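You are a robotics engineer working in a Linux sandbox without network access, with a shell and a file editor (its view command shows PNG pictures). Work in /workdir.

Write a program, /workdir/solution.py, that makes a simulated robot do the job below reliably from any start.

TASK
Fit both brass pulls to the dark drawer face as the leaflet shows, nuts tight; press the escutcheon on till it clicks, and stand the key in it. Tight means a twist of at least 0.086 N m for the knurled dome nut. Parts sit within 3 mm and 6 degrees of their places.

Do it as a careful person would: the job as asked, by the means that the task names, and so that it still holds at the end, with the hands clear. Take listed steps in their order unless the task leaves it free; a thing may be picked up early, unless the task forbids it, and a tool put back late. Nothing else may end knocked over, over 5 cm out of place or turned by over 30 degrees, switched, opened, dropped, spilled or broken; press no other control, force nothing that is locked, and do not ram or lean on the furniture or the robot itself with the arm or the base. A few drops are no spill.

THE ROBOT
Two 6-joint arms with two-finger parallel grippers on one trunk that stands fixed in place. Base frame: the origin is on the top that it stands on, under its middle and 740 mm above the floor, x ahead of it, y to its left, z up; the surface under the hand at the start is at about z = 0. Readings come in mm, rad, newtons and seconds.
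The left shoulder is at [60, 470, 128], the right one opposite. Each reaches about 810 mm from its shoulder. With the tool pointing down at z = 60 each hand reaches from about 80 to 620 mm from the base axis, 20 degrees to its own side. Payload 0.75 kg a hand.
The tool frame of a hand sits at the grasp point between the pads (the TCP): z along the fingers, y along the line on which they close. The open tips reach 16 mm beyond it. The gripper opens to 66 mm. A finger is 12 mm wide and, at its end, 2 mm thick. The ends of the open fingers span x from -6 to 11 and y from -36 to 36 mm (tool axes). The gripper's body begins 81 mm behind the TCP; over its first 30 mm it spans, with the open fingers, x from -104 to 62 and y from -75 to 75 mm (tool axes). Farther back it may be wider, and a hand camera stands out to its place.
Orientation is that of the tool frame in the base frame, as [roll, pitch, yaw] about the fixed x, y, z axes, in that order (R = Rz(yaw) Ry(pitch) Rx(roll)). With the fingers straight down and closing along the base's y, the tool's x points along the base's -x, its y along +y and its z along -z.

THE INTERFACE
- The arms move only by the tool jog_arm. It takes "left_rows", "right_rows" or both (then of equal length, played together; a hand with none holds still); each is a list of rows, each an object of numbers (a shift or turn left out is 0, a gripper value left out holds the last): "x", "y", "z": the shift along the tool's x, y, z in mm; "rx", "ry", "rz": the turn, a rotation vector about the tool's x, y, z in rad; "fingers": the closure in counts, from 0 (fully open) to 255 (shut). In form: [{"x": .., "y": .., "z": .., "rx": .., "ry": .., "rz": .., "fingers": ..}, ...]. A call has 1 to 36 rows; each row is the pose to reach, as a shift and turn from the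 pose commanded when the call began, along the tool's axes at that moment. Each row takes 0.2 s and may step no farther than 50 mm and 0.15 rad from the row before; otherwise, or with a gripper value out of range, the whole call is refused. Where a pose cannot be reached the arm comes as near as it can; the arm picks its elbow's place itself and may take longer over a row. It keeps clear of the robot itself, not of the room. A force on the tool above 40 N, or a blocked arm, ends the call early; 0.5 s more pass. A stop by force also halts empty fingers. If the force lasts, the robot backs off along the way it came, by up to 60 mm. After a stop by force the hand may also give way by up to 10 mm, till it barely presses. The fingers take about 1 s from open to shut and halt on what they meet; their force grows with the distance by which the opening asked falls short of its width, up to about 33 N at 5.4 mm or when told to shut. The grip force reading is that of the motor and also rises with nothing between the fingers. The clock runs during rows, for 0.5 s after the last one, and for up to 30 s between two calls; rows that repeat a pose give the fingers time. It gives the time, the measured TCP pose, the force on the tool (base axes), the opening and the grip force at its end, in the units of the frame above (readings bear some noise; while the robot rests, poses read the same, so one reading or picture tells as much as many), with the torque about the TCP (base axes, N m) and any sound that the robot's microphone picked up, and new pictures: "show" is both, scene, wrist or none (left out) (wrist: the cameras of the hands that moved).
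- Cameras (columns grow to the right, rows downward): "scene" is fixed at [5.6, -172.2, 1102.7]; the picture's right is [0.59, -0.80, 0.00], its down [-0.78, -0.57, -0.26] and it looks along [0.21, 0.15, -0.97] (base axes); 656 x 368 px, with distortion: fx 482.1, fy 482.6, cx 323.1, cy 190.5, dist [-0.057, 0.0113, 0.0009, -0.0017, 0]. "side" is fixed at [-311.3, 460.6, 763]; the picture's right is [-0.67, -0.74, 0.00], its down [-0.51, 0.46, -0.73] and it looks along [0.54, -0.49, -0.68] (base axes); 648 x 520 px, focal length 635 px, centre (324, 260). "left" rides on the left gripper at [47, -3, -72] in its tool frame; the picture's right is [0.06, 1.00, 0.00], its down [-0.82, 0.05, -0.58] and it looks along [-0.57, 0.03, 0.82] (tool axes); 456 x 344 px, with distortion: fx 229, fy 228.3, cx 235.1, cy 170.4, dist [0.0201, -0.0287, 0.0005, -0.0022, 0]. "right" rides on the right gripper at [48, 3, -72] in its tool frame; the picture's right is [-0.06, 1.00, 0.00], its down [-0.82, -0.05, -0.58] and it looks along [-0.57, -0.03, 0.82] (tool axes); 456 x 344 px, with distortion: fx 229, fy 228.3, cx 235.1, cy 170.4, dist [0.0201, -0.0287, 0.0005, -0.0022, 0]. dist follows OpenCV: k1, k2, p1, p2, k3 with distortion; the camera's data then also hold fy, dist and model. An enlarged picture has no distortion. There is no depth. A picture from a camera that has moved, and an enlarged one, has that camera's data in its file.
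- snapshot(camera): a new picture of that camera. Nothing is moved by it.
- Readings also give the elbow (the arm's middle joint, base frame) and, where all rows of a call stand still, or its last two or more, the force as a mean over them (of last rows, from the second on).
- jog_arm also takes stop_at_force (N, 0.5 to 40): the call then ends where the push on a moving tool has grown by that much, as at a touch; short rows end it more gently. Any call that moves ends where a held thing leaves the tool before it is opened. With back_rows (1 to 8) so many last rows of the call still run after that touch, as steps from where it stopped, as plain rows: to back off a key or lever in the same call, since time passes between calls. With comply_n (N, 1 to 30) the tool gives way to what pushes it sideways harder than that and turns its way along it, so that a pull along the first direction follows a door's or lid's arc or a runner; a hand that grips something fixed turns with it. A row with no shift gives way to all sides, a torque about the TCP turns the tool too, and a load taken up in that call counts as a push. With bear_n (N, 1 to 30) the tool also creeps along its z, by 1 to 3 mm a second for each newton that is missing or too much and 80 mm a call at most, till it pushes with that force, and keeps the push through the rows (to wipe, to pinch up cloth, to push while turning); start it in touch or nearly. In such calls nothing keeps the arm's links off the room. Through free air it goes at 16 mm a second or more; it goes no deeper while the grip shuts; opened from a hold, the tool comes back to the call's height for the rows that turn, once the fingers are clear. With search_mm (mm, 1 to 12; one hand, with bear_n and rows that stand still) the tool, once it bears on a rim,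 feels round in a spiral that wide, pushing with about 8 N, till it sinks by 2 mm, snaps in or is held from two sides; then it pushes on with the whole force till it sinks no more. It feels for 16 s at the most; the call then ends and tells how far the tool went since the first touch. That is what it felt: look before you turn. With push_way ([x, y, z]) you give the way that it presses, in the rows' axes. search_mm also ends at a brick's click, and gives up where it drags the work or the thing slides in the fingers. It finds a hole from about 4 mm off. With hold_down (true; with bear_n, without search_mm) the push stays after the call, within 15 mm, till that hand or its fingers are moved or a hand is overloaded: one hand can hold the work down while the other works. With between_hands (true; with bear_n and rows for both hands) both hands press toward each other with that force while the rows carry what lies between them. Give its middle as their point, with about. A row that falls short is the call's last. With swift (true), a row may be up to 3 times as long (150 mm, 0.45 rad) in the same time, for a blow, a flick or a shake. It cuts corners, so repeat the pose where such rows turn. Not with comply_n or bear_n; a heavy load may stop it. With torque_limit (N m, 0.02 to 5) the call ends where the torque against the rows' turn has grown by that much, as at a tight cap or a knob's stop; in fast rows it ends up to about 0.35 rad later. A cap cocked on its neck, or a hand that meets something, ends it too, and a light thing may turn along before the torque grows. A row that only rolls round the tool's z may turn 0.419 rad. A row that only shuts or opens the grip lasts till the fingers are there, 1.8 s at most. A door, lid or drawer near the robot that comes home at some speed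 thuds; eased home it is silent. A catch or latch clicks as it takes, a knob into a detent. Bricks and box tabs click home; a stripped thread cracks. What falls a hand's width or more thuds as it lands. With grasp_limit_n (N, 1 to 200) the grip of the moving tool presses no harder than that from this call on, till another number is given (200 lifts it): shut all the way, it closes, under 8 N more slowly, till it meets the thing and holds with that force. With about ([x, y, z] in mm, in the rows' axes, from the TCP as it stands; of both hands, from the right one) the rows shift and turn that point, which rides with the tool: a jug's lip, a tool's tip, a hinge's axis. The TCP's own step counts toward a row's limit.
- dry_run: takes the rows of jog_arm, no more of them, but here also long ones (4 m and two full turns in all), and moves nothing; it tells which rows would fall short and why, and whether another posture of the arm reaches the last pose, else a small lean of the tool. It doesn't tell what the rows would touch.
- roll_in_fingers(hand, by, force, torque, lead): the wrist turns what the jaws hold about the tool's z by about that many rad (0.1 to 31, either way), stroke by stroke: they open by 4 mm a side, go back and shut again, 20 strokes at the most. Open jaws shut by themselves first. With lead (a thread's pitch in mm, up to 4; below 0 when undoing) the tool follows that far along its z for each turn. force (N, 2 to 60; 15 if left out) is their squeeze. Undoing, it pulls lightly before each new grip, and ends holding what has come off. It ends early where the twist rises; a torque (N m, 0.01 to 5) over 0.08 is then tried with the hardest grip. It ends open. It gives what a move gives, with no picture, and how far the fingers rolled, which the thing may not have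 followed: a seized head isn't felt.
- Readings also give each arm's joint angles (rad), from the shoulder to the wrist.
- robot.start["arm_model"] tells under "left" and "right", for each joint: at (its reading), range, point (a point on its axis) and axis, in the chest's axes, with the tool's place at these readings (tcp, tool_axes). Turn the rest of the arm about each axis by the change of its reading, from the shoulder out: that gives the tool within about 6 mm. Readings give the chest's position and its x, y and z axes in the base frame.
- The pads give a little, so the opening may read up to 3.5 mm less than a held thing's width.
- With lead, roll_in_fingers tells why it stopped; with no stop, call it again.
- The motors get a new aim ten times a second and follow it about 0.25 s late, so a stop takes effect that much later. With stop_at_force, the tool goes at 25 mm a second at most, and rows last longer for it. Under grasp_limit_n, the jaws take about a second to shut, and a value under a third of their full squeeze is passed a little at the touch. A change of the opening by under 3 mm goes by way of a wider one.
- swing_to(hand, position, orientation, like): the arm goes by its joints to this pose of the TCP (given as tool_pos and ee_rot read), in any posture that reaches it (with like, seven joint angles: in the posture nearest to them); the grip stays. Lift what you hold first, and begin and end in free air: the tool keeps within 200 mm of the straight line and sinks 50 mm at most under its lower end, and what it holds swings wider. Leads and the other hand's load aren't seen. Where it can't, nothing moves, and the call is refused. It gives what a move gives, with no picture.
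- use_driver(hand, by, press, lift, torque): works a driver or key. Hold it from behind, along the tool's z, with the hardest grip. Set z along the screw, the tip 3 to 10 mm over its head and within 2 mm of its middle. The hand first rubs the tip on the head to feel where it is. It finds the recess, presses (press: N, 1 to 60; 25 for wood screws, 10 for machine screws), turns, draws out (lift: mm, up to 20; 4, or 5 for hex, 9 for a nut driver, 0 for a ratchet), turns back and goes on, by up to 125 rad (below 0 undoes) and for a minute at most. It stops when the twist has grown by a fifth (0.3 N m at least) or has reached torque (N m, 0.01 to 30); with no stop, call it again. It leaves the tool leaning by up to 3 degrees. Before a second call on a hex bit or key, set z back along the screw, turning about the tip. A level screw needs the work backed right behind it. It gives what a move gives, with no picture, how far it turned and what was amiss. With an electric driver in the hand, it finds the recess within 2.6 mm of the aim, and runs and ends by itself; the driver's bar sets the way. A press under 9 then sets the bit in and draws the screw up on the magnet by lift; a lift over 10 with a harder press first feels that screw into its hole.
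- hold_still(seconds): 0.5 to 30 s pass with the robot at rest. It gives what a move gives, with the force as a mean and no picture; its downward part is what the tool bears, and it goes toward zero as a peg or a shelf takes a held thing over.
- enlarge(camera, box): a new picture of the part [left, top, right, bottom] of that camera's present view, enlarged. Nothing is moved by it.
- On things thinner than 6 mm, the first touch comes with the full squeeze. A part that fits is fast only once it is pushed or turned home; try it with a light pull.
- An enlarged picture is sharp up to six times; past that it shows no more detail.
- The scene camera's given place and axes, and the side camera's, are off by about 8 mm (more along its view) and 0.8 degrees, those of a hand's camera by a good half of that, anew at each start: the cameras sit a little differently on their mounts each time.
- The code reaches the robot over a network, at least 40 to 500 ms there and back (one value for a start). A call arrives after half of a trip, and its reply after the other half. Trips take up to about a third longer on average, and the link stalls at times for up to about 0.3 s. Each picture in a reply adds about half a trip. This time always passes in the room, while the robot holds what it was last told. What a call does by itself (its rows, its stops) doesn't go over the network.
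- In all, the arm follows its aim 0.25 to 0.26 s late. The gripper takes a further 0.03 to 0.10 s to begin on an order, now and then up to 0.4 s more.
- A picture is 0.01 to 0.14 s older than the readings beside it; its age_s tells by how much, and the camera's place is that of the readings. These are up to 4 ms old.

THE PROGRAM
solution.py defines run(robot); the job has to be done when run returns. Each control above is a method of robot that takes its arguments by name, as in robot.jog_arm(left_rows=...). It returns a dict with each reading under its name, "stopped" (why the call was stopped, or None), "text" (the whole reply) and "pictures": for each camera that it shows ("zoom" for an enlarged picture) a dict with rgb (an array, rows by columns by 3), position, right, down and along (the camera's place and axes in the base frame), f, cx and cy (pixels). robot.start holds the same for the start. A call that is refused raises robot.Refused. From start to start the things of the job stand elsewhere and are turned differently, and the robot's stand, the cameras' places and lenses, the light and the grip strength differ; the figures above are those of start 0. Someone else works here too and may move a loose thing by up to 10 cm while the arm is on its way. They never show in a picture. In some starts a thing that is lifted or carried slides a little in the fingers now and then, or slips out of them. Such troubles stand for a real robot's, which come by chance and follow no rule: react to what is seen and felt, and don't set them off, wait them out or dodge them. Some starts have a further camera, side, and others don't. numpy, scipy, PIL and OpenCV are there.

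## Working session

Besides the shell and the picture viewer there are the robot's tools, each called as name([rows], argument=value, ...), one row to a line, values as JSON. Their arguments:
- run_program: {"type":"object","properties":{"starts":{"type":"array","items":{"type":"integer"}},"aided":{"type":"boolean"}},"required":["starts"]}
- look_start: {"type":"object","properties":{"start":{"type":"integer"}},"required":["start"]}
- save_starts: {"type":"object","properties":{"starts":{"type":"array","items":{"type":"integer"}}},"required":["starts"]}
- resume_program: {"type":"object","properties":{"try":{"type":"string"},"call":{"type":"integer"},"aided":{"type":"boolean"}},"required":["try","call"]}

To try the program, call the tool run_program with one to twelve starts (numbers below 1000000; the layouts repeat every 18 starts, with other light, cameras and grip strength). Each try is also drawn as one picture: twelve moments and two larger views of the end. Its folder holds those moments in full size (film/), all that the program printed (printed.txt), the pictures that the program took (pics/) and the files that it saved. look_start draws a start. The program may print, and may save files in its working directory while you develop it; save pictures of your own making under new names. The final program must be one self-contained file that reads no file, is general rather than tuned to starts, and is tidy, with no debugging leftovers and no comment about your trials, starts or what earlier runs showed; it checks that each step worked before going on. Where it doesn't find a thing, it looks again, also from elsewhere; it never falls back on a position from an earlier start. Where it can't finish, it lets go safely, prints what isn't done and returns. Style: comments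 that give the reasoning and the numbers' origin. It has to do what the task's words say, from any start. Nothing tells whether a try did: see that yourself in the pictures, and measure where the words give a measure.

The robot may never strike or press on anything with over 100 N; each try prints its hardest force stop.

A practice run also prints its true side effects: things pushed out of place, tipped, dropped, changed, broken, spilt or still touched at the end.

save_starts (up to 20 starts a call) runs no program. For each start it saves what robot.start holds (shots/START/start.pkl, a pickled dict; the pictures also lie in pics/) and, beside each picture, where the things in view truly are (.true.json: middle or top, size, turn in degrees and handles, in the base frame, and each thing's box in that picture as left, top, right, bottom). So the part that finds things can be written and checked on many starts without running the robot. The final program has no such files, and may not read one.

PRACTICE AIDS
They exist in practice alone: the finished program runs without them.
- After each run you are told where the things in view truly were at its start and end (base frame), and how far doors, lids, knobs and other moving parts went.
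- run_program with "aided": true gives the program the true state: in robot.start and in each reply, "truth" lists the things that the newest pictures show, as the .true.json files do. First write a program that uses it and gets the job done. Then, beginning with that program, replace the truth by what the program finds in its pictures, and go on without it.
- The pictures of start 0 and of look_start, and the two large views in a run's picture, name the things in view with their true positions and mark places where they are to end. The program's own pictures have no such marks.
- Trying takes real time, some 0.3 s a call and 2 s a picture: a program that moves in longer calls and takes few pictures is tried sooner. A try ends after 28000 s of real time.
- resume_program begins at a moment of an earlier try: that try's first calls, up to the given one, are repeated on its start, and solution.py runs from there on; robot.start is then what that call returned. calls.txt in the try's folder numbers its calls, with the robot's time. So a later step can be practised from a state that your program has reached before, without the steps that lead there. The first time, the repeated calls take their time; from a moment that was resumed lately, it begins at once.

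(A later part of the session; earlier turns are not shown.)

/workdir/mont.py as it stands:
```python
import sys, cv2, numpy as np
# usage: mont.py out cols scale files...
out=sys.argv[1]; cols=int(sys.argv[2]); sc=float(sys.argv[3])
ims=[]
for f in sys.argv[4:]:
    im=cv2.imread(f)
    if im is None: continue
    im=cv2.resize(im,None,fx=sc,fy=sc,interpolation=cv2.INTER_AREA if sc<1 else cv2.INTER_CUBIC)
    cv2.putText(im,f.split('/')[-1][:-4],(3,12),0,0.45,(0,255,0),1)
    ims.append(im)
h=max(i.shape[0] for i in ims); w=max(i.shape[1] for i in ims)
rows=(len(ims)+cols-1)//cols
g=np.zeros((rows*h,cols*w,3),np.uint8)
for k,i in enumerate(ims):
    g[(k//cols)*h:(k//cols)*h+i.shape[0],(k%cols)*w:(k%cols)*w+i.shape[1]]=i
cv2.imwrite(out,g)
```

run_program(starts=[137,138,139,140,141,142,143,144,145,146,147])

```text
start 137: the program ran to its end; ended at 1805 s after 1025 calls; force stops 0; side effects: none; picture: runs/033_start137/film.png
truly, at the start (base frame, mm): brass backplate middle [275.0, 420.0, 22.0], turned -94.0 degrees; brass bail middle [193.0, 65.0, 3.0], turned -32.0 degrees; brass backplate middle [366.0, 417.0, 22.0], turned -82.0 degrees; brass bail middle [343.0, 247.0, 9.0], turned 7.0 degrees; brass pivot collar middle [235.0, -3.0, 6.0], turned 73.0 degrees; brass pivot collar middle [407.0, -441.0, 6.0], turned 157.0 degrees; brass pivot collar middle [96.0, -16.0, 6.0], turned -86.0 degrees; brass pivot collar middle [322.0, -416.0, 6.0], turned -13.0 degrees; steel drawer key middle [363.0, -306.0, 41.0], turned -90.0 degrees; knurled dome nut middle [414.0, -10.0, 7.0], turned -97.0 degrees; knurled dome nut middle [476.0, -322.0, 7.0], turned -10.0 degrees; knurled dome nut middle [120.0, -355.0, 7.0], turned -77.0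 degrees; knurled dome nut middle [193.0, -101.0, 7.0], turned 101.0 degrees; brass escutcheon middle [283.0, -220.0, 10.0], turned -56.0 degrees; brasses leaflet middle [581.0, 56.0, 133.0], turned -84.0 degrees
truly, at the end (base frame, mm): brass backplate middle [321.0, 155.0, 39.0], turned -90.0 degrees; brass bail middle [299.0, 155.0, 40.0], turned -90.0 degrees; brass backplate middle [320.0, -55.0, 39.0], turned -90.0 degrees; brass bail middle [299.0, -56.0, 40.0], turned -89.0 degrees; brass pivot collar middle [319.0, 193.0, 44.0], turned 8.0 degrees; brass pivot collar middle [319.0, -93.0, 44.0], turned 179.0 degrees; brass pivot collar middle [319.0, 117.0, 44.0], turned -107.0 degrees; brass pivot collar middle [319.0, -17.0, 44.0], turned 44.0 degrees; steel drawer key middle [325.0, 50.0, 48.0], turned -90.0 degrees; knurled dome nut middle [319.0, 193.0, 58.0], turned -34.0 degrees; knurled dome nut middle [319.0, -93.0, 58.0], turned 158.0 degrees; knurled dome nut middle [319.0, -17.0, 58.0], turned -151.0 degrees; knurled dome nut middle [319.0, 117.0, 58.0], turned 138.0 degrees; brass escutcheon middle [328.0, 50.0, 37.0], turned -91.0 degrees; work gloves middle [598.0, 499.0, 13.0], turned -70.0 degrees; magnifying glass middle [630.0, -410.0, 9.0], turned -115.0 degrees
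Trying again, as the fingers land on something beside the escutcheon.

start 138: the program ran to its end; ended at 1765 s after 1043 calls; force stops 0; side effects: none; picture: runs/033_start138/film.png
truly, at the start (base frame, mm): brass backplate middle [286.0, 468.0, 21.0], turned -92.0 degrees; brass bail middle [210.0, 180.0, 3.0], turned -80.0 degrees; brass backplate middle [367.0, 467.0, 22.0], turned -95.0 degrees; brass bail middle [226.0, 344.0, 15.0], turned -36.0 degrees; brass pivot collar middle [213.0, 7.0, 6.0], turned -173.0 degrees; brass pivot collar middle [98.0, -208.0, 6.0], turned -42.0 degrees; brass pivot collar middle [162.0, -350.0, 6.0], turned 28.0 degrees; brass pivot collar middle [497.0, -251.0, 6.0], turned 71.0 degrees; steel drawer key middle [363.0, -256.0, 41.0], turned -90.0 degrees; knurled dome nut middle [409.0, 64.0, 7.0], turned -60.0 degrees; knurled dome nut middle [277.0, -98.0, 7.0], turned -114.0 degrees; knurled dome nut middle [75.0, -58.0, 7.0], turned -86.0 degrees; knurled dome nut middle [399.0, 21.0, 7.0], turned 98.0 degrees; brass escutcheon middle [358.0, -208.0, 10.0], turned -92.0 degrees; magnifying glass middle [630.0, -360.0, 9.0], turned -115.0 degrees; brasses leaflet middle [557.0, 113.0, 133.0], turned -84.0 degrees
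truly, at the end (base frame, mm): brass backplate middle [320.0, -5.0, 39.0], turned -90.0 degrees; brass bail middle [299.0, -4.0, 40.0], turned -91.0 degrees; brass backplate middle [322.0, 205.0, 39.0], turned -90.0 degrees; brass bail middle [299.0, 205.0, 40.0], turned -90.0 degrees; brass pivot collar middle [319.0, 243.0, 44.0], turned -155.0 degrees; brass pivot collar middle [319.0, 167.0, 44.0], turned -128.0 degrees; brass pivot collar middle [318.0, -43.0, 44.0], turned -145.0 degrees; brass pivot collar middle [319.0, 33.0, 44.0], turned -6.0 degrees; steel drawer key middle [326.0, 99.0, 48.0], turned -91.0 degrees; knurled dome nut middle [319.0, 33.0, 58.0], turned 96.0 degrees; knurled dome nut middle [319.0, -43.0, 58.0], turned 164.0 degrees; knurled dome nut middle [319.0, 167.0, 58.0], turned -172.0 degrees; knurled dome nut middle [319.0, 243.0, 58.0], turned -28.0 degrees; brass escutcheon middle [328.0, 100.0, 37.0], turned -91.0 degrees; work gloves middle [598.0, 549.0, 13.0], turned -70.0 degrees; magnifying glass middle [630.0, -360.0, 9.0], turned -115.0 degrees
Trying again, as the backplate is not where it was seen.

start 139: the program ran to its end; ended at 1944 s after 1259 calls; force stops 0; side effects: none; picture: runs/033_start139/film.png
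truly, at the start (base frame, mm): brass backplate middle [286.0, 371.0, 21.0], turned -92.0 degrees; brass bail middle [370.0, 244.0, 12.0], turned 131.0 degrees; brass backplate middle [379.0, 371.0, 19.0], turned -89.0 degrees; brass bail middle [198.0, 389.0, 3.0], turned -90.0 degrees; brass pivot collar middle [427.0, -16.0, 6.0], turned -89.0 degrees; brass pivot collar middle [432.0, -64.0, 6.0], turned 130.0 degrees; brass pivot collar middle [212.0, -221.0, 8.0], turned 90.0 degrees; brass pivot collar middle [137.0, -180.0, 6.0], turned 55.0 degrees; steel drawer key middle [363.0, -356.0, 41.0], turned -90.0 degrees; knurled dome nut middle [189.0, -280.0, 7.0], turned -83.0 degrees; knurled dome nut middle [274.0, -380.0, 16.0], turned 0.0 degrees; knurled dome nut middle [101.0, -334.0, 7.0], turned -173.0 degrees; knurled dome nut middle [228.0, -37.0, 7.0], turned 68.0 degrees; brass escutcheon middle [304.0, -319.0, 10.0], turned -82.0 degrees; brasses leaflet middle [583.0, -89.0, 133.0], turned -85.0 degrees
truly, at the end (base frame, mm): brass backplate middle [320.0, -106.0, 39.0], turned -90.0 degrees; brass bail middle [299.0, -106.0, 40.0], turned -90.0 degrees; brass backplate middle [321.0, 105.0, 39.0], turned -90.0 degrees; brass bail middle [299.0, 106.0, 40.0], turned -90.0 degrees; brass pivot collar middle [319.0, 143.0, 44.0], turned 16.0 degrees; brass pivot collar middle [319.0, -68.0, 44.0], turned 7.0 degrees; brass pivot collar middle [319.0, 67.0, 44.0], turned -33.0 degrees; brass pivot collar middle [319.0, -143.0, 44.0], turned 45.0 degrees; steel drawer key middle [326.0, 0.0, 48.0], turned -90.0 degrees; knurled dome nut middle [319.0, 67.0, 58.0], turned -44.0 degrees; knurled dome nut middle [319.0, -143.0, 58.0], turned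 -173.0 degrees; knurled dome nut middle [319.0, -67.0, 58.0], turned 123.0 degrees; knurled dome nut middle [319.0, 143.0, 58.0], turned -168.0 degrees; brass escutcheon middle [328.0, 0.0, 37.0], turned -90.0 degrees; work gloves middle [598.0, 449.0, 13.0], turned -70.0 degrees; magnifying glass middle [630.0, -460.0, 9.0], turned -115.0 degrees
Trying again, as the fingers shut to 0.0 mm, which is not a backplate.
Trying again, as the fingers shut to 9.6 mm, which is not a bail.
Trying again, as the bail is not on its seat.
Trying again, as the fingers shut to 0.0 mm, which is not a escutcheon.

start 140: the program ran to its end; ended at 1647 s after 1084 calls; force stops 0; side effects: none; picture: runs/033_start140/film.png
truly, at the start (base frame, mm): brass backplate middle [272.0, 385.0, 22.0], turned -90.0 degrees; brass bail middle [369.0, 232.0, 12.0], turned 60.0 degrees; brass backplate middle [357.0, 385.0, 22.0], turned -90.0 degrees; brass bail middle [186.0, 353.0, 6.0], turned -151.0 degrees; brass pivot collar middle [459.0, -231.0, 6.0], turned 178.0 degrees; brass pivot collar middle [383.0, -15.0, 6.0], turned -35.0 degrees; brass pivot collar middle [386.0, -61.0, 6.0], turned 109.0 degrees; brass pivot collar middle [246.0, -425.0, 6.0], turned 42.0 degrees; steel drawer key middle [363.0, -356.0, 41.0], turned -90.0 degrees; knurled dome nut middle [184.0, -289.0, 7.0], turned 94.0 degrees; knurled dome nut middle [171.0, -107.0, 7.0], turned -28.0 degrees; knurled dome nut middle [460.0, -420.0, 7.0], turned 86.0 degrees; knurled dome nut middle [313.0, -322.0, 16.0], turned 55.0 degrees; brass escutcheon middle [302.0, -267.0, 10.0], turned -95.0 degrees; brasses leaflet middle [562.0, 27.0, 133.0], turned -93.0 degrees
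truly, at the end (base frame, mm): brass backplate middle [320.0, -105.0, 39.0], turned -90.0 degrees; brass bail middle [299.0, -105.0, 40.0], turned -90.0 degrees; brass backplate middle [321.0, 104.0, 39.0], turned -90.0 degrees; brass bail middle [299.0, 105.0, 40.0], turned -90.0 degrees; brass pivot collar middle [319.0, 67.0, 44.0], turned 115.0 degrees; brass pivot collar middle [319.0, -68.0, 44.0], turned -10.0 degrees; brass pivot collar middle [319.0, -144.0, 44.0], turned 72.0 degrees; steel drawer key middle [328.0, 0.0, 48.0], turned -91.0 degrees; knurled dome nut middle [319.0, 67.0, 58.0], turned -175.0 degrees; knurled dome nut middle [319.0, 143.0, 58.0], turned 108.0 degrees; knurled dome nut middle [319.0, -143.0, 58.0], turned -111.0 degrees; knurled dome nut middle [319.0, -67.0, 58.0], turned 3.0 degrees; brass escutcheon middle [329.0, 0.0, 37.0], turned -90.0 degrees; work gloves middle [598.0, 449.0, 13.0], turned -70.0 degrees; magnifying glass middle [630.0, -460.0, 9.0], turned -115.0 degrees

start 141: the program ran to its end; ended at 1634 s after 955 calls; force stops 0; side effects: none; picture: runs/033_start141/film.png
truly, at the start (base frame, mm): brass backplate middle [272.0, 435.0, 22.0], turned -90.0 degrees; brass bail middle [166.0, 53.0, 3.0], turned -26.0 degrees; brass backplate middle [349.0, 412.0, 22.0], turned -81.0 degrees; brass bail middle [183.0, 306.0, 3.0], turned 20.0 degrees; brass pivot collar middle [241.0, -24.0, 6.0], turned -160.0 degrees; brass pivot collar middle [457.0, -231.0, 6.0], turned -180.0 degrees; brass pivot collar middle [431.0, -277.0, 6.0], turned 114.0 degrees; brass pivot collar middle [150.0, -130.0, 6.0], turned 59.0 degrees; steel drawer key middle [363.0, -306.0, 41.0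], turned -90.0 degrees; knurled dome nut middle [391.0, 126.0, 7.0], turned -16.0 degrees; knurled dome nut middle [322.0, -399.0, 7.0], turned -151.0 degrees; knurled dome nut middle [296.0, -140.0, 7.0], turned -173.0 degrees; knurled dome nut middle [228.0, -92.0, 7.0], turned -1.0 degrees; brass escutcheon middle [279.0, -231.0, 14.0], turned -120.0 degrees; brasses leaflet middle [549.0, 42.0, 133.0], turned -100.0 degrees; work gloves middle [598.0, 499.0, 13.0], turned -70.0 degrees
truly, at the end (base frame, mm): brass backplate middle [321.0, 155.0, 39.0], turned -90.0 degrees; brass bail middle [299.0, -56.0, 40.0], turned -89.0 degrees; brass backplate middle [321.0, -56.0, 39.0], turned -90.0 degrees; brass bail middle [299.0, 156.0, 40.0], turned -90.0 degrees; brass pivot collar middle [319.0, 194.0, 44.0], turned 154.0 degrees; brass pivot collar middle [319.0, -18.0, 44.0], turned -101.0 degrees; brass pivot collar middle [319.0, -93.0, 44.0], turned 166.0 degrees; brass pivot collar middle [319.0, 117.0, 44.0], turned 1.0 degrees; steel drawer key middle [328.0, 51.0, 48.0], turned -91.0 degrees; knurled dome nut middle [319.0, 117.0, 58.0], turned -139.0 degrees; knurled dome nut middle [319.0, -93.0, 58.0], turned 25.0 degrees; knurled dome nut middle [319.0, -17.0, 58.0], turned -75.0 degrees; knurled dome nut middle [319.0, 193.0, 58.0], turned 162.0 degrees; brass escutcheon middle [329.0, 50.0, 37.0], turned -91.0 degrees; work gloves middle [598.0, 499.0, 13.0], turned -70.0 degrees; magnifying glass middle [630.0, -410.0, 9.0], turned -115.0 degrees

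start 142: the program ran to its end; ended at 2139 s after 1342 calls; force stops 0; side effects: none; picture: runs/033_start142/film.png
truly, at the start (base frame, mm): brass backplate middle [222.0, 485.0, 22.0], turned -90.0 degrees; brass bail middle [353.0, 346.0, 16.0], turned -155.0 degrees; brass backplate middle [321.0, 482.0, 21.0], turned -97.0 degrees; brass bail middle [137.0, 310.0, 3.0], turned 100.0 degrees; brass pivot collar middle [313.0, -377.0, 6.0], turned -100.0 degrees; brass pivot collar middle [148.0, 58.0, 6.0], turned 179.0 degrees; brass pivot collar middle [271.0, -331.0, 6.0], turned 68.0 degrees; brass pivot collar middle [112.0, -205.0, 6.0], turned -139.0 degrees; steel drawer key middle [313.0, -256.0, 41.0], turned -90.0 degrees; knurled dome nut middle [93.0, 64.0, 7.0], turned 149.0 degrees; knurled dome nut middle [167.0, 16.0, 7.0], turned 44.0 degrees; knurled dome nut middle [143.0, -158.0, 7.0], turned -7.0 degrees; knurled dome nut middle [389.0, -27.0, 7.0], turned 69.0 degrees; brass escutcheon middle [247.0, -168.0, 10.0], turned -75.0 degrees; magnifying glass middle [580.0, -360.0, 9.0], turned -115.0 degrees; brasses leaflet middle [532.0, 151.0, 133.0], turned -89.0 degrees
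truly, at the end (base frame, mm): brass backplate middle [271.0, 205.0, 39.0], turned -90.0 degrees; brass bail middle [249.0, 204.0, 40.0], turned -89.0 degrees; brass backplate middle [271.0, -5.0, 39.0], turned -90.0 degrees; brass bail middle [249.0, -5.0, 40.0], turned -90.0 degrees; brass pivot collar middle [269.0, -43.0, 44.0], turned -65.0 degrees; brass pivot collar middle [270.0, 243.0, 44.0], turned -179.0 degrees; brass pivot collar middle [270.0, 167.0, 44.0], turned 10.0 degrees; brass pivot collar middle [270.0, 33.0, 44.0], turned -137.0 degrees; steel drawer key middle [275.0, 101.0, 48.0], turned -90.0 degrees; knurled dome nut middle [269.0, 33.0, 58.0], turned -69.0 degrees; knurled dome nut middle [269.0, 167.0, 58.0], turned -125.0 degrees; knurled dome nut middle [269.0, -43.0, 58.0], turned 121.0 degrees; knurled dome nut middle [269.0, 243.0, 58.0], turned 77.0 degrees; brass escutcheon middle [278.0, 100.0, 37.0], turned -91.0 degrees; work gloves middle [548.0, 549.0, 13.0], turned -70.0 degrees; magnifying glass middle [580.0, -360.0, 9.0], turned -115.0 degrees
Trying again, as the left arm stopped: stopped in row 6 (left hand): the held thing left the tool; the commanded pose is now the measured one.
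Trying again, as the left arm stopped: stopped in row 5 (left hand): the held thing left the tool; the commanded pose is now the measured one.
Trying again, as the left arm stopped: stopped in row 5 (left hand): the held thing left the tool; the commanded pose is now the measured one.
Trying again, as the fingers land on something beside the bail.
Trying again, as the bail is not on its seat.

start 143: the program ran to its end; ended at 1460 s after 907 calls; force stops 0; side effects: none; picture: runs/033_start143/film.png
truly, at the start (base frame, mm): brass backplate middle [222.0, 335.0, 22.0], turned -90.0 degrees; brass bail middle [317.0, 170.0, 17.0], turned -62.0 degrees; brass backplate middle [321.0, 324.0, 21.0], turned -80.0 degrees; brass bail middle [138.0, 53.0, 3.0], turned -44.0 degrees; brass pivot collar middle [257.0, -332.0, 15.0], turned 179.0 degrees; brass pivot collar middle [206.0, -309.0, 15.0], turned -16.0 degrees; brass pivot collar middle [389.0, -316.0, 6.0], turned -136.0 degrees; brass pivot collar middle [361.0, -156.0, 6.0], turned -169.0 degrees; steel drawer key middle [313.0, -406.0, 41.0], turned -90.0 degrees; knurled dome nut middle [365.0, -230.0, 7.0], turned 83.0 degrees; knurled dome nut middle [210.0, -356.0, 16.0], turned -33.0 degrees; knurled dome nut middle [138.0, -90.0, 7.0], turned 163.0 degrees; knurled dome nut middle [132.0, -193.0, 7.0], turned 146.0 degrees; brass escutcheon middle [312.0, -318.0, 20.0], turned -78.0 degrees; brasses leaflet middle [510.0, -20.0, 133.0], turned -92.0 degrees; magnifying glass middle [580.0, -510.0, 9.0], turned -115.0 degrees
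truly, at the end (base frame, mm): brass backplate middle [271.0, 55.0, 39.0], turned -90.0 degrees; brass bail middle [249.0, 54.0, 40.0], turned -90.0 degrees; brass backplate middle [271.0, -156.0, 39.0], turned -90.0 degrees; brass bail middle [249.0, -156.0, 40.0], turned -90.0 degrees; brass pivot collar middle [269.0, -194.0, 44.0], turned -152.0 degrees; brass pivot collar middle [269.0, 17.0, 44.0], turned -3.0 degrees; brass pivot collar middle [269.0, -118.0, 44.0], turned -54.0 degrees; brass pivot collar middle [269.0, 93.0, 44.0], turned 5.0 degrees; steel drawer key middle [278.0, -51.0, 48.0], turned -91.0 degrees; knurled dome nut middle [269.0, -117.0, 58.0], turned 45.0 degrees; knurled dome nut middle [269.0, -193.0, 58.0], turned 64.0 degrees; knurled dome nut middle [269.0, 93.0, 58.0], turned -67.0 degrees; knurled dome nut middle [269.0, 17.0, 58.0], turned -91.0 degrees; brass escutcheon middle [278.0, -50.0, 37.0], turned -91.0 degrees; work gloves middle [548.0, 399.0, 13.0], turned -70.0 degrees; magnifying glass middle [580.0, -510.0, 9.0], turned -115.0 degrees
Trying again, as the backplate is not where it was seen.

start 144: the program ran to its end; ended at 2444 s after 1575 calls; force stops 0; side effects: none; picture: runs/033_start144/film.png
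truly, at the start (base frame, mm): brass backplate middle [264.0, 273.0, 22.0], turned -91.0 degrees; brass bail middle [182.0, 193.0, 3.0], turned 118.0 degrees; brass backplate middle [344.0, 230.0, 22.0], turned -106.0 degrees; brass bail middle [193.0, 348.0, 3.0], turned 79.0 degrees; brass pivot collar middle [232.0, -111.0, 6.0], turned 123.0 degrees; brass pivot collar middle [338.0, -319.0, 15.0], turned -172.0 degrees; brass pivot collar middle [433.0, -373.0, 6.0], turned 175.0 degrees; brass pivot collar middle [321.0, -469.0, 15.0], turned -122.0 degrees; steel drawer key middle [363.0, -456.0, 41.0], turned -90.0 degrees; knurled dome nut middle [379.0, -87.0, 7.0], turned -153.0 degrees; knurled dome nut middle [181.0, -108.0, 7.0], turned -96.0 degrees; knurled dome nut middle [119.0, -166.0, 7.0], turned 129.0 degrees; knurled dome nut middle [197.0, -527.0, 7.0], turned -42.0 degrees; brass escutcheon middle [289.0, -384.0, 10.0], turned -112.0 degrees; brasses leaflet middle [553.0, -115.0, 133.0], turned -87.0 degrees
truly, at the end (base frame, mm): brass backplate middle [321.0, 5.0, 39.0], turned -90.0 degrees; brass bail middle [299.0, -205.0, 40.0], turned -89.0 degrees; brass backplate middle [321.0, -205.0, 39.0], turned -90.0 degrees; brass bail middle [299.0, 5.0, 40.0], turned -90.0 degrees; brass pivot collar middle [319.0, 43.0, 44.0], turned 99.0 degrees; brass pivot collar middle [319.0, -33.0, 44.0], turned -173.0 degrees; brass pivot collar middle [318.0, -167.0, 44.0], turned 28.0 degrees; brass pivot collar middle [318.0, -243.0, 44.0], turned 63.0 degrees; steel drawer key middle [328.0, -99.0, 48.0], turned -90.0 degrees; knurled dome nut middle [319.0, 43.0, 58.0], turned 166.0 degrees; knurled dome nut middle [319.0, -33.0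, 58.0], turned -27.0 degrees; knurled dome nut middle [319.0, -167.0, 58.0], turned -119.0 degrees; knurled dome nut middle [319.0, -243.0, 58.0], turned 145.0 degrees; brass escutcheon middle [328.0, -100.0, 37.0], turned -91.0 degrees; work gloves middle [598.0, 349.0, 13.0], turned -70.0 degrees; magnifying glass middle [630.0, -560.0, 9.0], turned -115.0 degrees
Trying again, as the right arm stopped: stopped in row 22 (right hand): the held thing left the tool; the commanded pose is now the measured one.
Trying again, as the fingers land on something beside the backplate.
Trying again, as the fingers land on something beside the backplate.
Trying again, as the fingers land on something beside the bail.
Trying again, as the fingers land on something beside the bail.
Trying again, as the fingers land on something beside the bail.
Trying again, as the fingers shut to 0.2 mm, which is not a bail.
Trying again, as the fingers shut to 0.0 mm, which is not a bail.
Trying again, as the fingers shut to 0.1 mm, which is not a bail.
Trying again, as the fingers shut to 0.0 mm, which is not a bail.

start 145: the program ran to its end; ended at 1776 s after 1034 calls; force stops 0; side effects: none; picture: runs/033_start145/film.png
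truly, at the start (base frame, mm): brass backplate middle [277.0, 423.0, 22.0], turned -89.0 degrees; brass bail middle [369.0, 302.0, 11.0], turned 160.0 degrees; brass backplate middle [371.0, 422.0, 22.0], turned -94.0 degrees; brass bail middle [183.0, 288.0, 3.0], turned -179.0 degrees; brass pivot collar middle [408.0, 133.0, 6.0], turned 157.0 degrees; brass pivot collar middle [139.0, 42.0, 6.0], turned 154.0 degrees; brass pivot collar middle [72.0, -275.0, 6.0], turned -138.0 degrees; brass pivot collar middle [434.0, -300.0, 6.0], turned -156.0 degrees; steel drawer key middle [363.0, -256.0, 41.0], turned -90.0 degrees; knurled dome nut middle [207.0, 132.0, 7.0], turned -111.0 degrees; knurled dome nut middle [336.0, -221.0, 16.0], turned 121.0 degrees; knurled dome nut middle [242.0, 160.0, 7.0], turned 17.0 degrees; knurled dome nut middle [277.0, -242.0, 16.0], turned 47.0 degrees; brass escutcheon middle [356.0, -161.0, 20.0], turned -96.0 degrees; brasses leaflet middle [569.0, 110.0, 133.0], turned -93.0 degrees
truly, at the end (base frame, mm): brass backplate middle [321.0, -4.0, 39.0], turned -90.0 degrees; brass bail middle [299.0, -6.0, 40.0], turned -89.0 degrees; brass backplate middle [321.0, 206.0, 39.0], turned -90.0 degrees; brass bail middle [299.0, 205.0, 40.0], turned -90.0 degrees; brass pivot collar middle [319.0, 167.0, 44.0], turned -104.0 degrees; brass pivot collar middle [319.0, 243.0, 44.0], turned -155.0 degrees; brass pivot collar middle [318.0, 33.0, 44.0], turned 25.0 degrees; brass pivot collar middle [319.0, -43.0, 44.0], turned -131.0 degrees; steel drawer key middle [325.0, 99.0, 48.0], turned -91.0 degrees; knurled dome nut middle [319.0, 243.0, 58.0], turned 39.0 degrees; knurled dome nut middle [319.0, 33.0, 58.0],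 turned 93.0 degrees; knurled dome nut middle [319.0, 167.0, 58.0], turned 98.0 degrees; knurled dome nut middle [319.0, -43.0, 58.0], turned 105.0 degrees; brass escutcheon middle [329.0, 100.0, 37.0], turned -90.0 degrees; work gloves middle [598.0, 549.0, 13.0], turned -70.0 degrees; magnifying glass middle [630.0, -360.0, 9.0], turned -115.0 degrees
Trying again, as the fingers land on something beside the bail.
Trying again, as the fingers land on something beside the bail.
Trying again, as the fingers shut to 0.0 mm, which is not a bail.

start 146: the program ran to its end; ended at 2320 s after 1222 calls; force stops 0; side effects: none; picture: runs/033_start146/film.png
truly, at the start (base frame, mm): brass backplate middle [233.0, 416.0, 22.0], turned -80.0 degrees; brass bail middle [125.0, 94.0, 3.0], turned 9.0 degrees; brass backplate middle [307.0, 435.0, 22.0], turned -90.0 degrees; brass bail middle [347.0, 310.0, 12.0], turned 52.0 degrees; brass pivot collar middle [419.0, -211.0, 6.0], turned 101.0 degrees; brass pivot collar middle [335.0, -129.0, 6.0], turned 9.0 degrees; brass pivot collar middle [75.0, -294.0, 6.0], turned -102.0 degrees; brass pivot collar middle [130.0, -46.0, 6.0], turned -76.0 degrees; steel drawer key middle [313.0, -306.0, 41.0], turned -90.0 degrees; knurled dome nut middle [126.0, -175.0, 7.0], turned 151.0 degrees; knurled dome nut middle [248.0, -196.0, 16.0], turned -83.0 degrees; knurled dome nut middle [335.0, -389.0, 7.0], turned -23.0 degrees; knurled dome nut middle [193.0, 45.0, 7.0], turned 168.0 degrees; brass escutcheon middle [311.0, -214.0, 20.0], turned -87.0 degrees; brasses leaflet middle [473.0, 32.0, 133.0], turned -86.0 degrees
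truly, at the end (base frame, mm): brass backplate middle [270.0, -55.0, 39.0], turned -90.0 degrees; brass bail middle [249.0, -55.0, 40.0], turned -90.0 degrees; brass backplate middle [271.0, 155.0, 39.0], turned -90.0 degrees; brass bail middle [250.0, 155.0, 40.0], turned -90.0 degrees; brass pivot collar middle [269.0, -94.0, 44.0], turned 82.0 degrees; brass pivot collar middle [269.0, 117.0, 44.0], turned -68.0 degrees; brass pivot collar middle [270.0, -17.0, 44.0], turned 176.0 degrees; brass pivot collar middle [269.0, 193.0, 44.0], turned -10.0 degrees; steel drawer key middle [275.0, 50.0, 48.0], turned -91.0 degrees; knurled dome nut middle [269.0, 117.0, 58.0], turned 159.0 degrees; knurled dome nut middle [269.0, -93.0, 58.0], turned 76.0 degrees; knurled dome nut middle [269.0, -17.0, 58.0], turned 27.0 degrees; knurled dome nut middle [269.0, 193.0, 58.0], turned -130.0 degrees; brass escutcheon middle [279.0, 50.0, 37.0], turned -90.0 degrees; work gloves middle [548.0, 499.0, 13.0], turned -70.0 degrees; magnifying glass middle [580.0, -410.0, 9.0], turned -115.0 degrees
Trying again, as the bail is not on its seat.
Trying again, as the bail is not on its seat.
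Trying again, as the bail is not on its seat.
Trying again, as the nut is not where it was seen.

start 147: the program ran to its end; ended at 1951 s after 1134 calls; force stops 0; side effects: none; picture: runs/033_start147/film.png
truly, at the start (base frame, mm): brass backplate middle [285.0, 384.0, 21.0], turned -94.0 degrees; brass bail middle [172.0, 221.0, 3.0], turned -171.0 degrees; brass backplate middle [357.0, 385.0, 22.0], turned -90.0 degrees; brass bail middle [437.0, 331.0, 9.0], turned 83.0 degrees; brass pivot collar middle [293.0, -256.0, 15.0], turned 135.0 degrees; brass pivot collar middle [176.0, -355.0, 6.0], turned -133.0 degrees; brass pivot collar middle [209.0, -219.0, 8.0], turned -97.0 degrees; brass pivot collar middle [204.0, -381.0, 8.0], turned 94.0 degrees; steel drawer key middle [363.0, -356.0, 41.0], turned -90.0 degrees; knurled dome nut middle [491.0, -426.0, 7.0], turned -85.0 degrees; knurled dome nut middle [396.0, -41.0, 7.0], turned 86.0 degrees; knurled dome nut middle [117.0, -53.0, 7.0], turned -169.0 degrees; knurled dome nut middle [195.0, -170.0, 7.0], turned 71.0 degrees; brass escutcheon middle [364.0, -283.0, 19.0], turned -83.0 degrees; brasses leaflet middle [556.0, -53.0, 133.0], turned -91.0 degrees
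truly, at the end (base frame, mm): brass backplate middle [321.0, -105.0, 39.0], turned -91.0 degrees; brass bail middle [299.0, -106.0, 40.0], turned -90.0 degrees; brass backplate middle [320.0, 104.0, 39.0], turned -90.0 degrees; brass bail middle [299.0, 105.0, 40.0], turned -90.0 degrees; brass pivot collar middle [319.0, 67.0, 44.0], turned -70.0 degrees; brass pivot collar middle [319.0, -143.0, 44.0], turned -106.0 degrees; brass pivot collar middle [320.0, 143.0, 44.0], turned 151.0 degrees; brass pivot collar middle [319.0, -67.0, 44.0], turned -56.0 degrees; steel drawer key middle [326.0, -1.0, 48.0], turned -90.0 degrees; knurled dome nut middle [319.0, -143.0, 58.0], turned 69.0 degrees; knurled dome nut middle [319.0, 143.0, 58.0], turned 142.0 degrees; knurled dome nut middle [319.0, 67.0, 58.0], turned 26.0 degrees; knurled dome nut middle [319.0, -67.0, 58.0], turned -144.0 degrees; brass escutcheon middle [328.0, 0.0, 37.0], turned -91.0 degrees; work gloves middle [598.0, 449.0, 13.0], turned -70.0 degrees; magnifying glass middle [630.0, -460.0, 9.0], turned -115.0 degrees
Trying again, as the backplate is not where it was seen.
Trying again, as the bail is not on its seat.
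```

```bash
cd /workdir; cat dev/pp.py; head -5 runs/033_start146/calls.txt; ls runs/033_start146/pics | wc -l; ls runs/033_start146/pics | head -5; ls runs/033_start146; cat runs/033_start146/printed.txt
```

```text
# pp.py RUN a b [cols] [scale] [all]: the program's enlarged pictures of a final-build run, by number
import sys,glob,subprocess
r,a,b=sys.argv[1],int(sys.argv[2]),int(sys.argv[3]); n=lambda f:int(f.split('/')[-1].split('_')[0])
fs=sorted((f for f in glob.glob('runs/%s/pics/*%s.png'%(r,'' if len(sys.argv)>6 else 'zoom')) if a<=n(f)<=b),key=n)
print(len(fs),[n(f) for f in fs]); subprocess.run(['python','mont.py','v/o.png',(sys.argv[4:]+['5'])[0],(sys.argv[5:]+['0.6'])[0]]+fs)
1 1.0 s swing_to
2 4.6 s jog_arm
3 5.7 s swing_to
4 10.4 s jog_arm
5 11.7 s jog_arm
466
000_left.json
000_left.png
000_right.json
000_right.png
000_scene.json
calls.txt
film
film.png
pics
printed.txt
solution.py
Trying again, as the bail is not on its seat.
Trying again, as the bail is not on its seat.
Trying again, as the bail is not on its seat.
Trying again, as the nut is not where it was seen.
```

```bash
cd /workdir; python dev/pp.py 033_start146 200 480 7 0.45
```

```text
30 [208, 213, 216, 220, 228, 239, 284, 286, 291, 293, 297, 305, 318, 361, 363, 367, 369, 374, 381, 395, 437, 439, 443, 445, 449, 458, 468, 473, 475, 480]
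```

View /workdir/v/o.png

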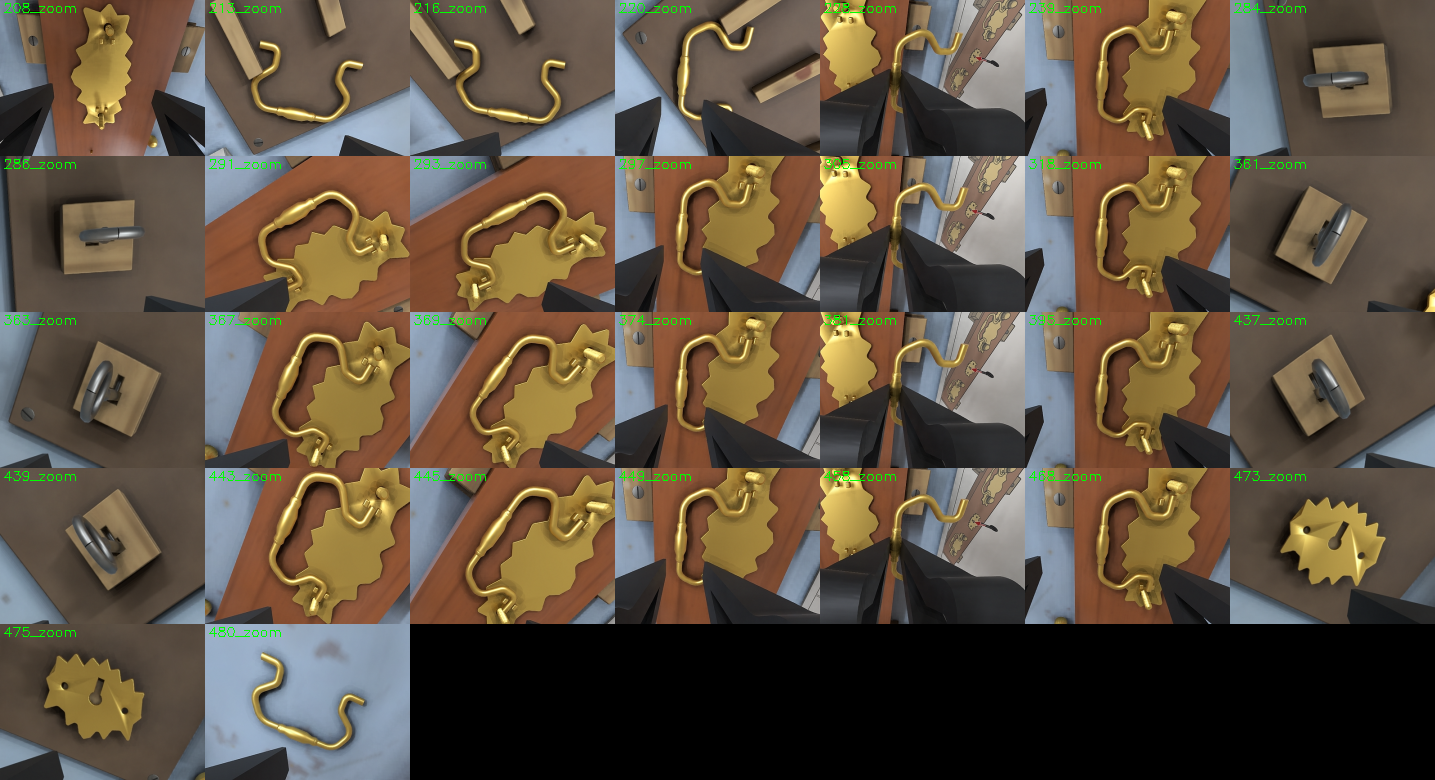

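```bash
cd /workdir; P=runs/033_start146/pics; python mont.py v/o.png 2 1.6 $P/239_zoom.png $P/318_zoom.png $P/395_zoom.png $P/468_zoom.png; cat dev/w1.py
```

```text
from lib import *
import re
for d in sorted(glob.glob('runs/02[89]_start*')):
    D=stream(d+'/data.pkl'); st=[x for x in D if x['tag']=='state'][0]; face=Pose(*st['face']); out=[]
    for x in D:
        if x['tag']=='fit' and x['who']=='is_seen' and x['kind']=='bail':
            p=face.inverse()@Pose(x['R'],x['p']); out.append('%d: x%.1f y%.1f a%.1f s%.2f'%(x['n'],p.p[0]-105*np.sign(p.p[0]),p.p[1]-4,p.yaw*57.3,x['score']))
    print(d[5:],' | '.join(out))
```

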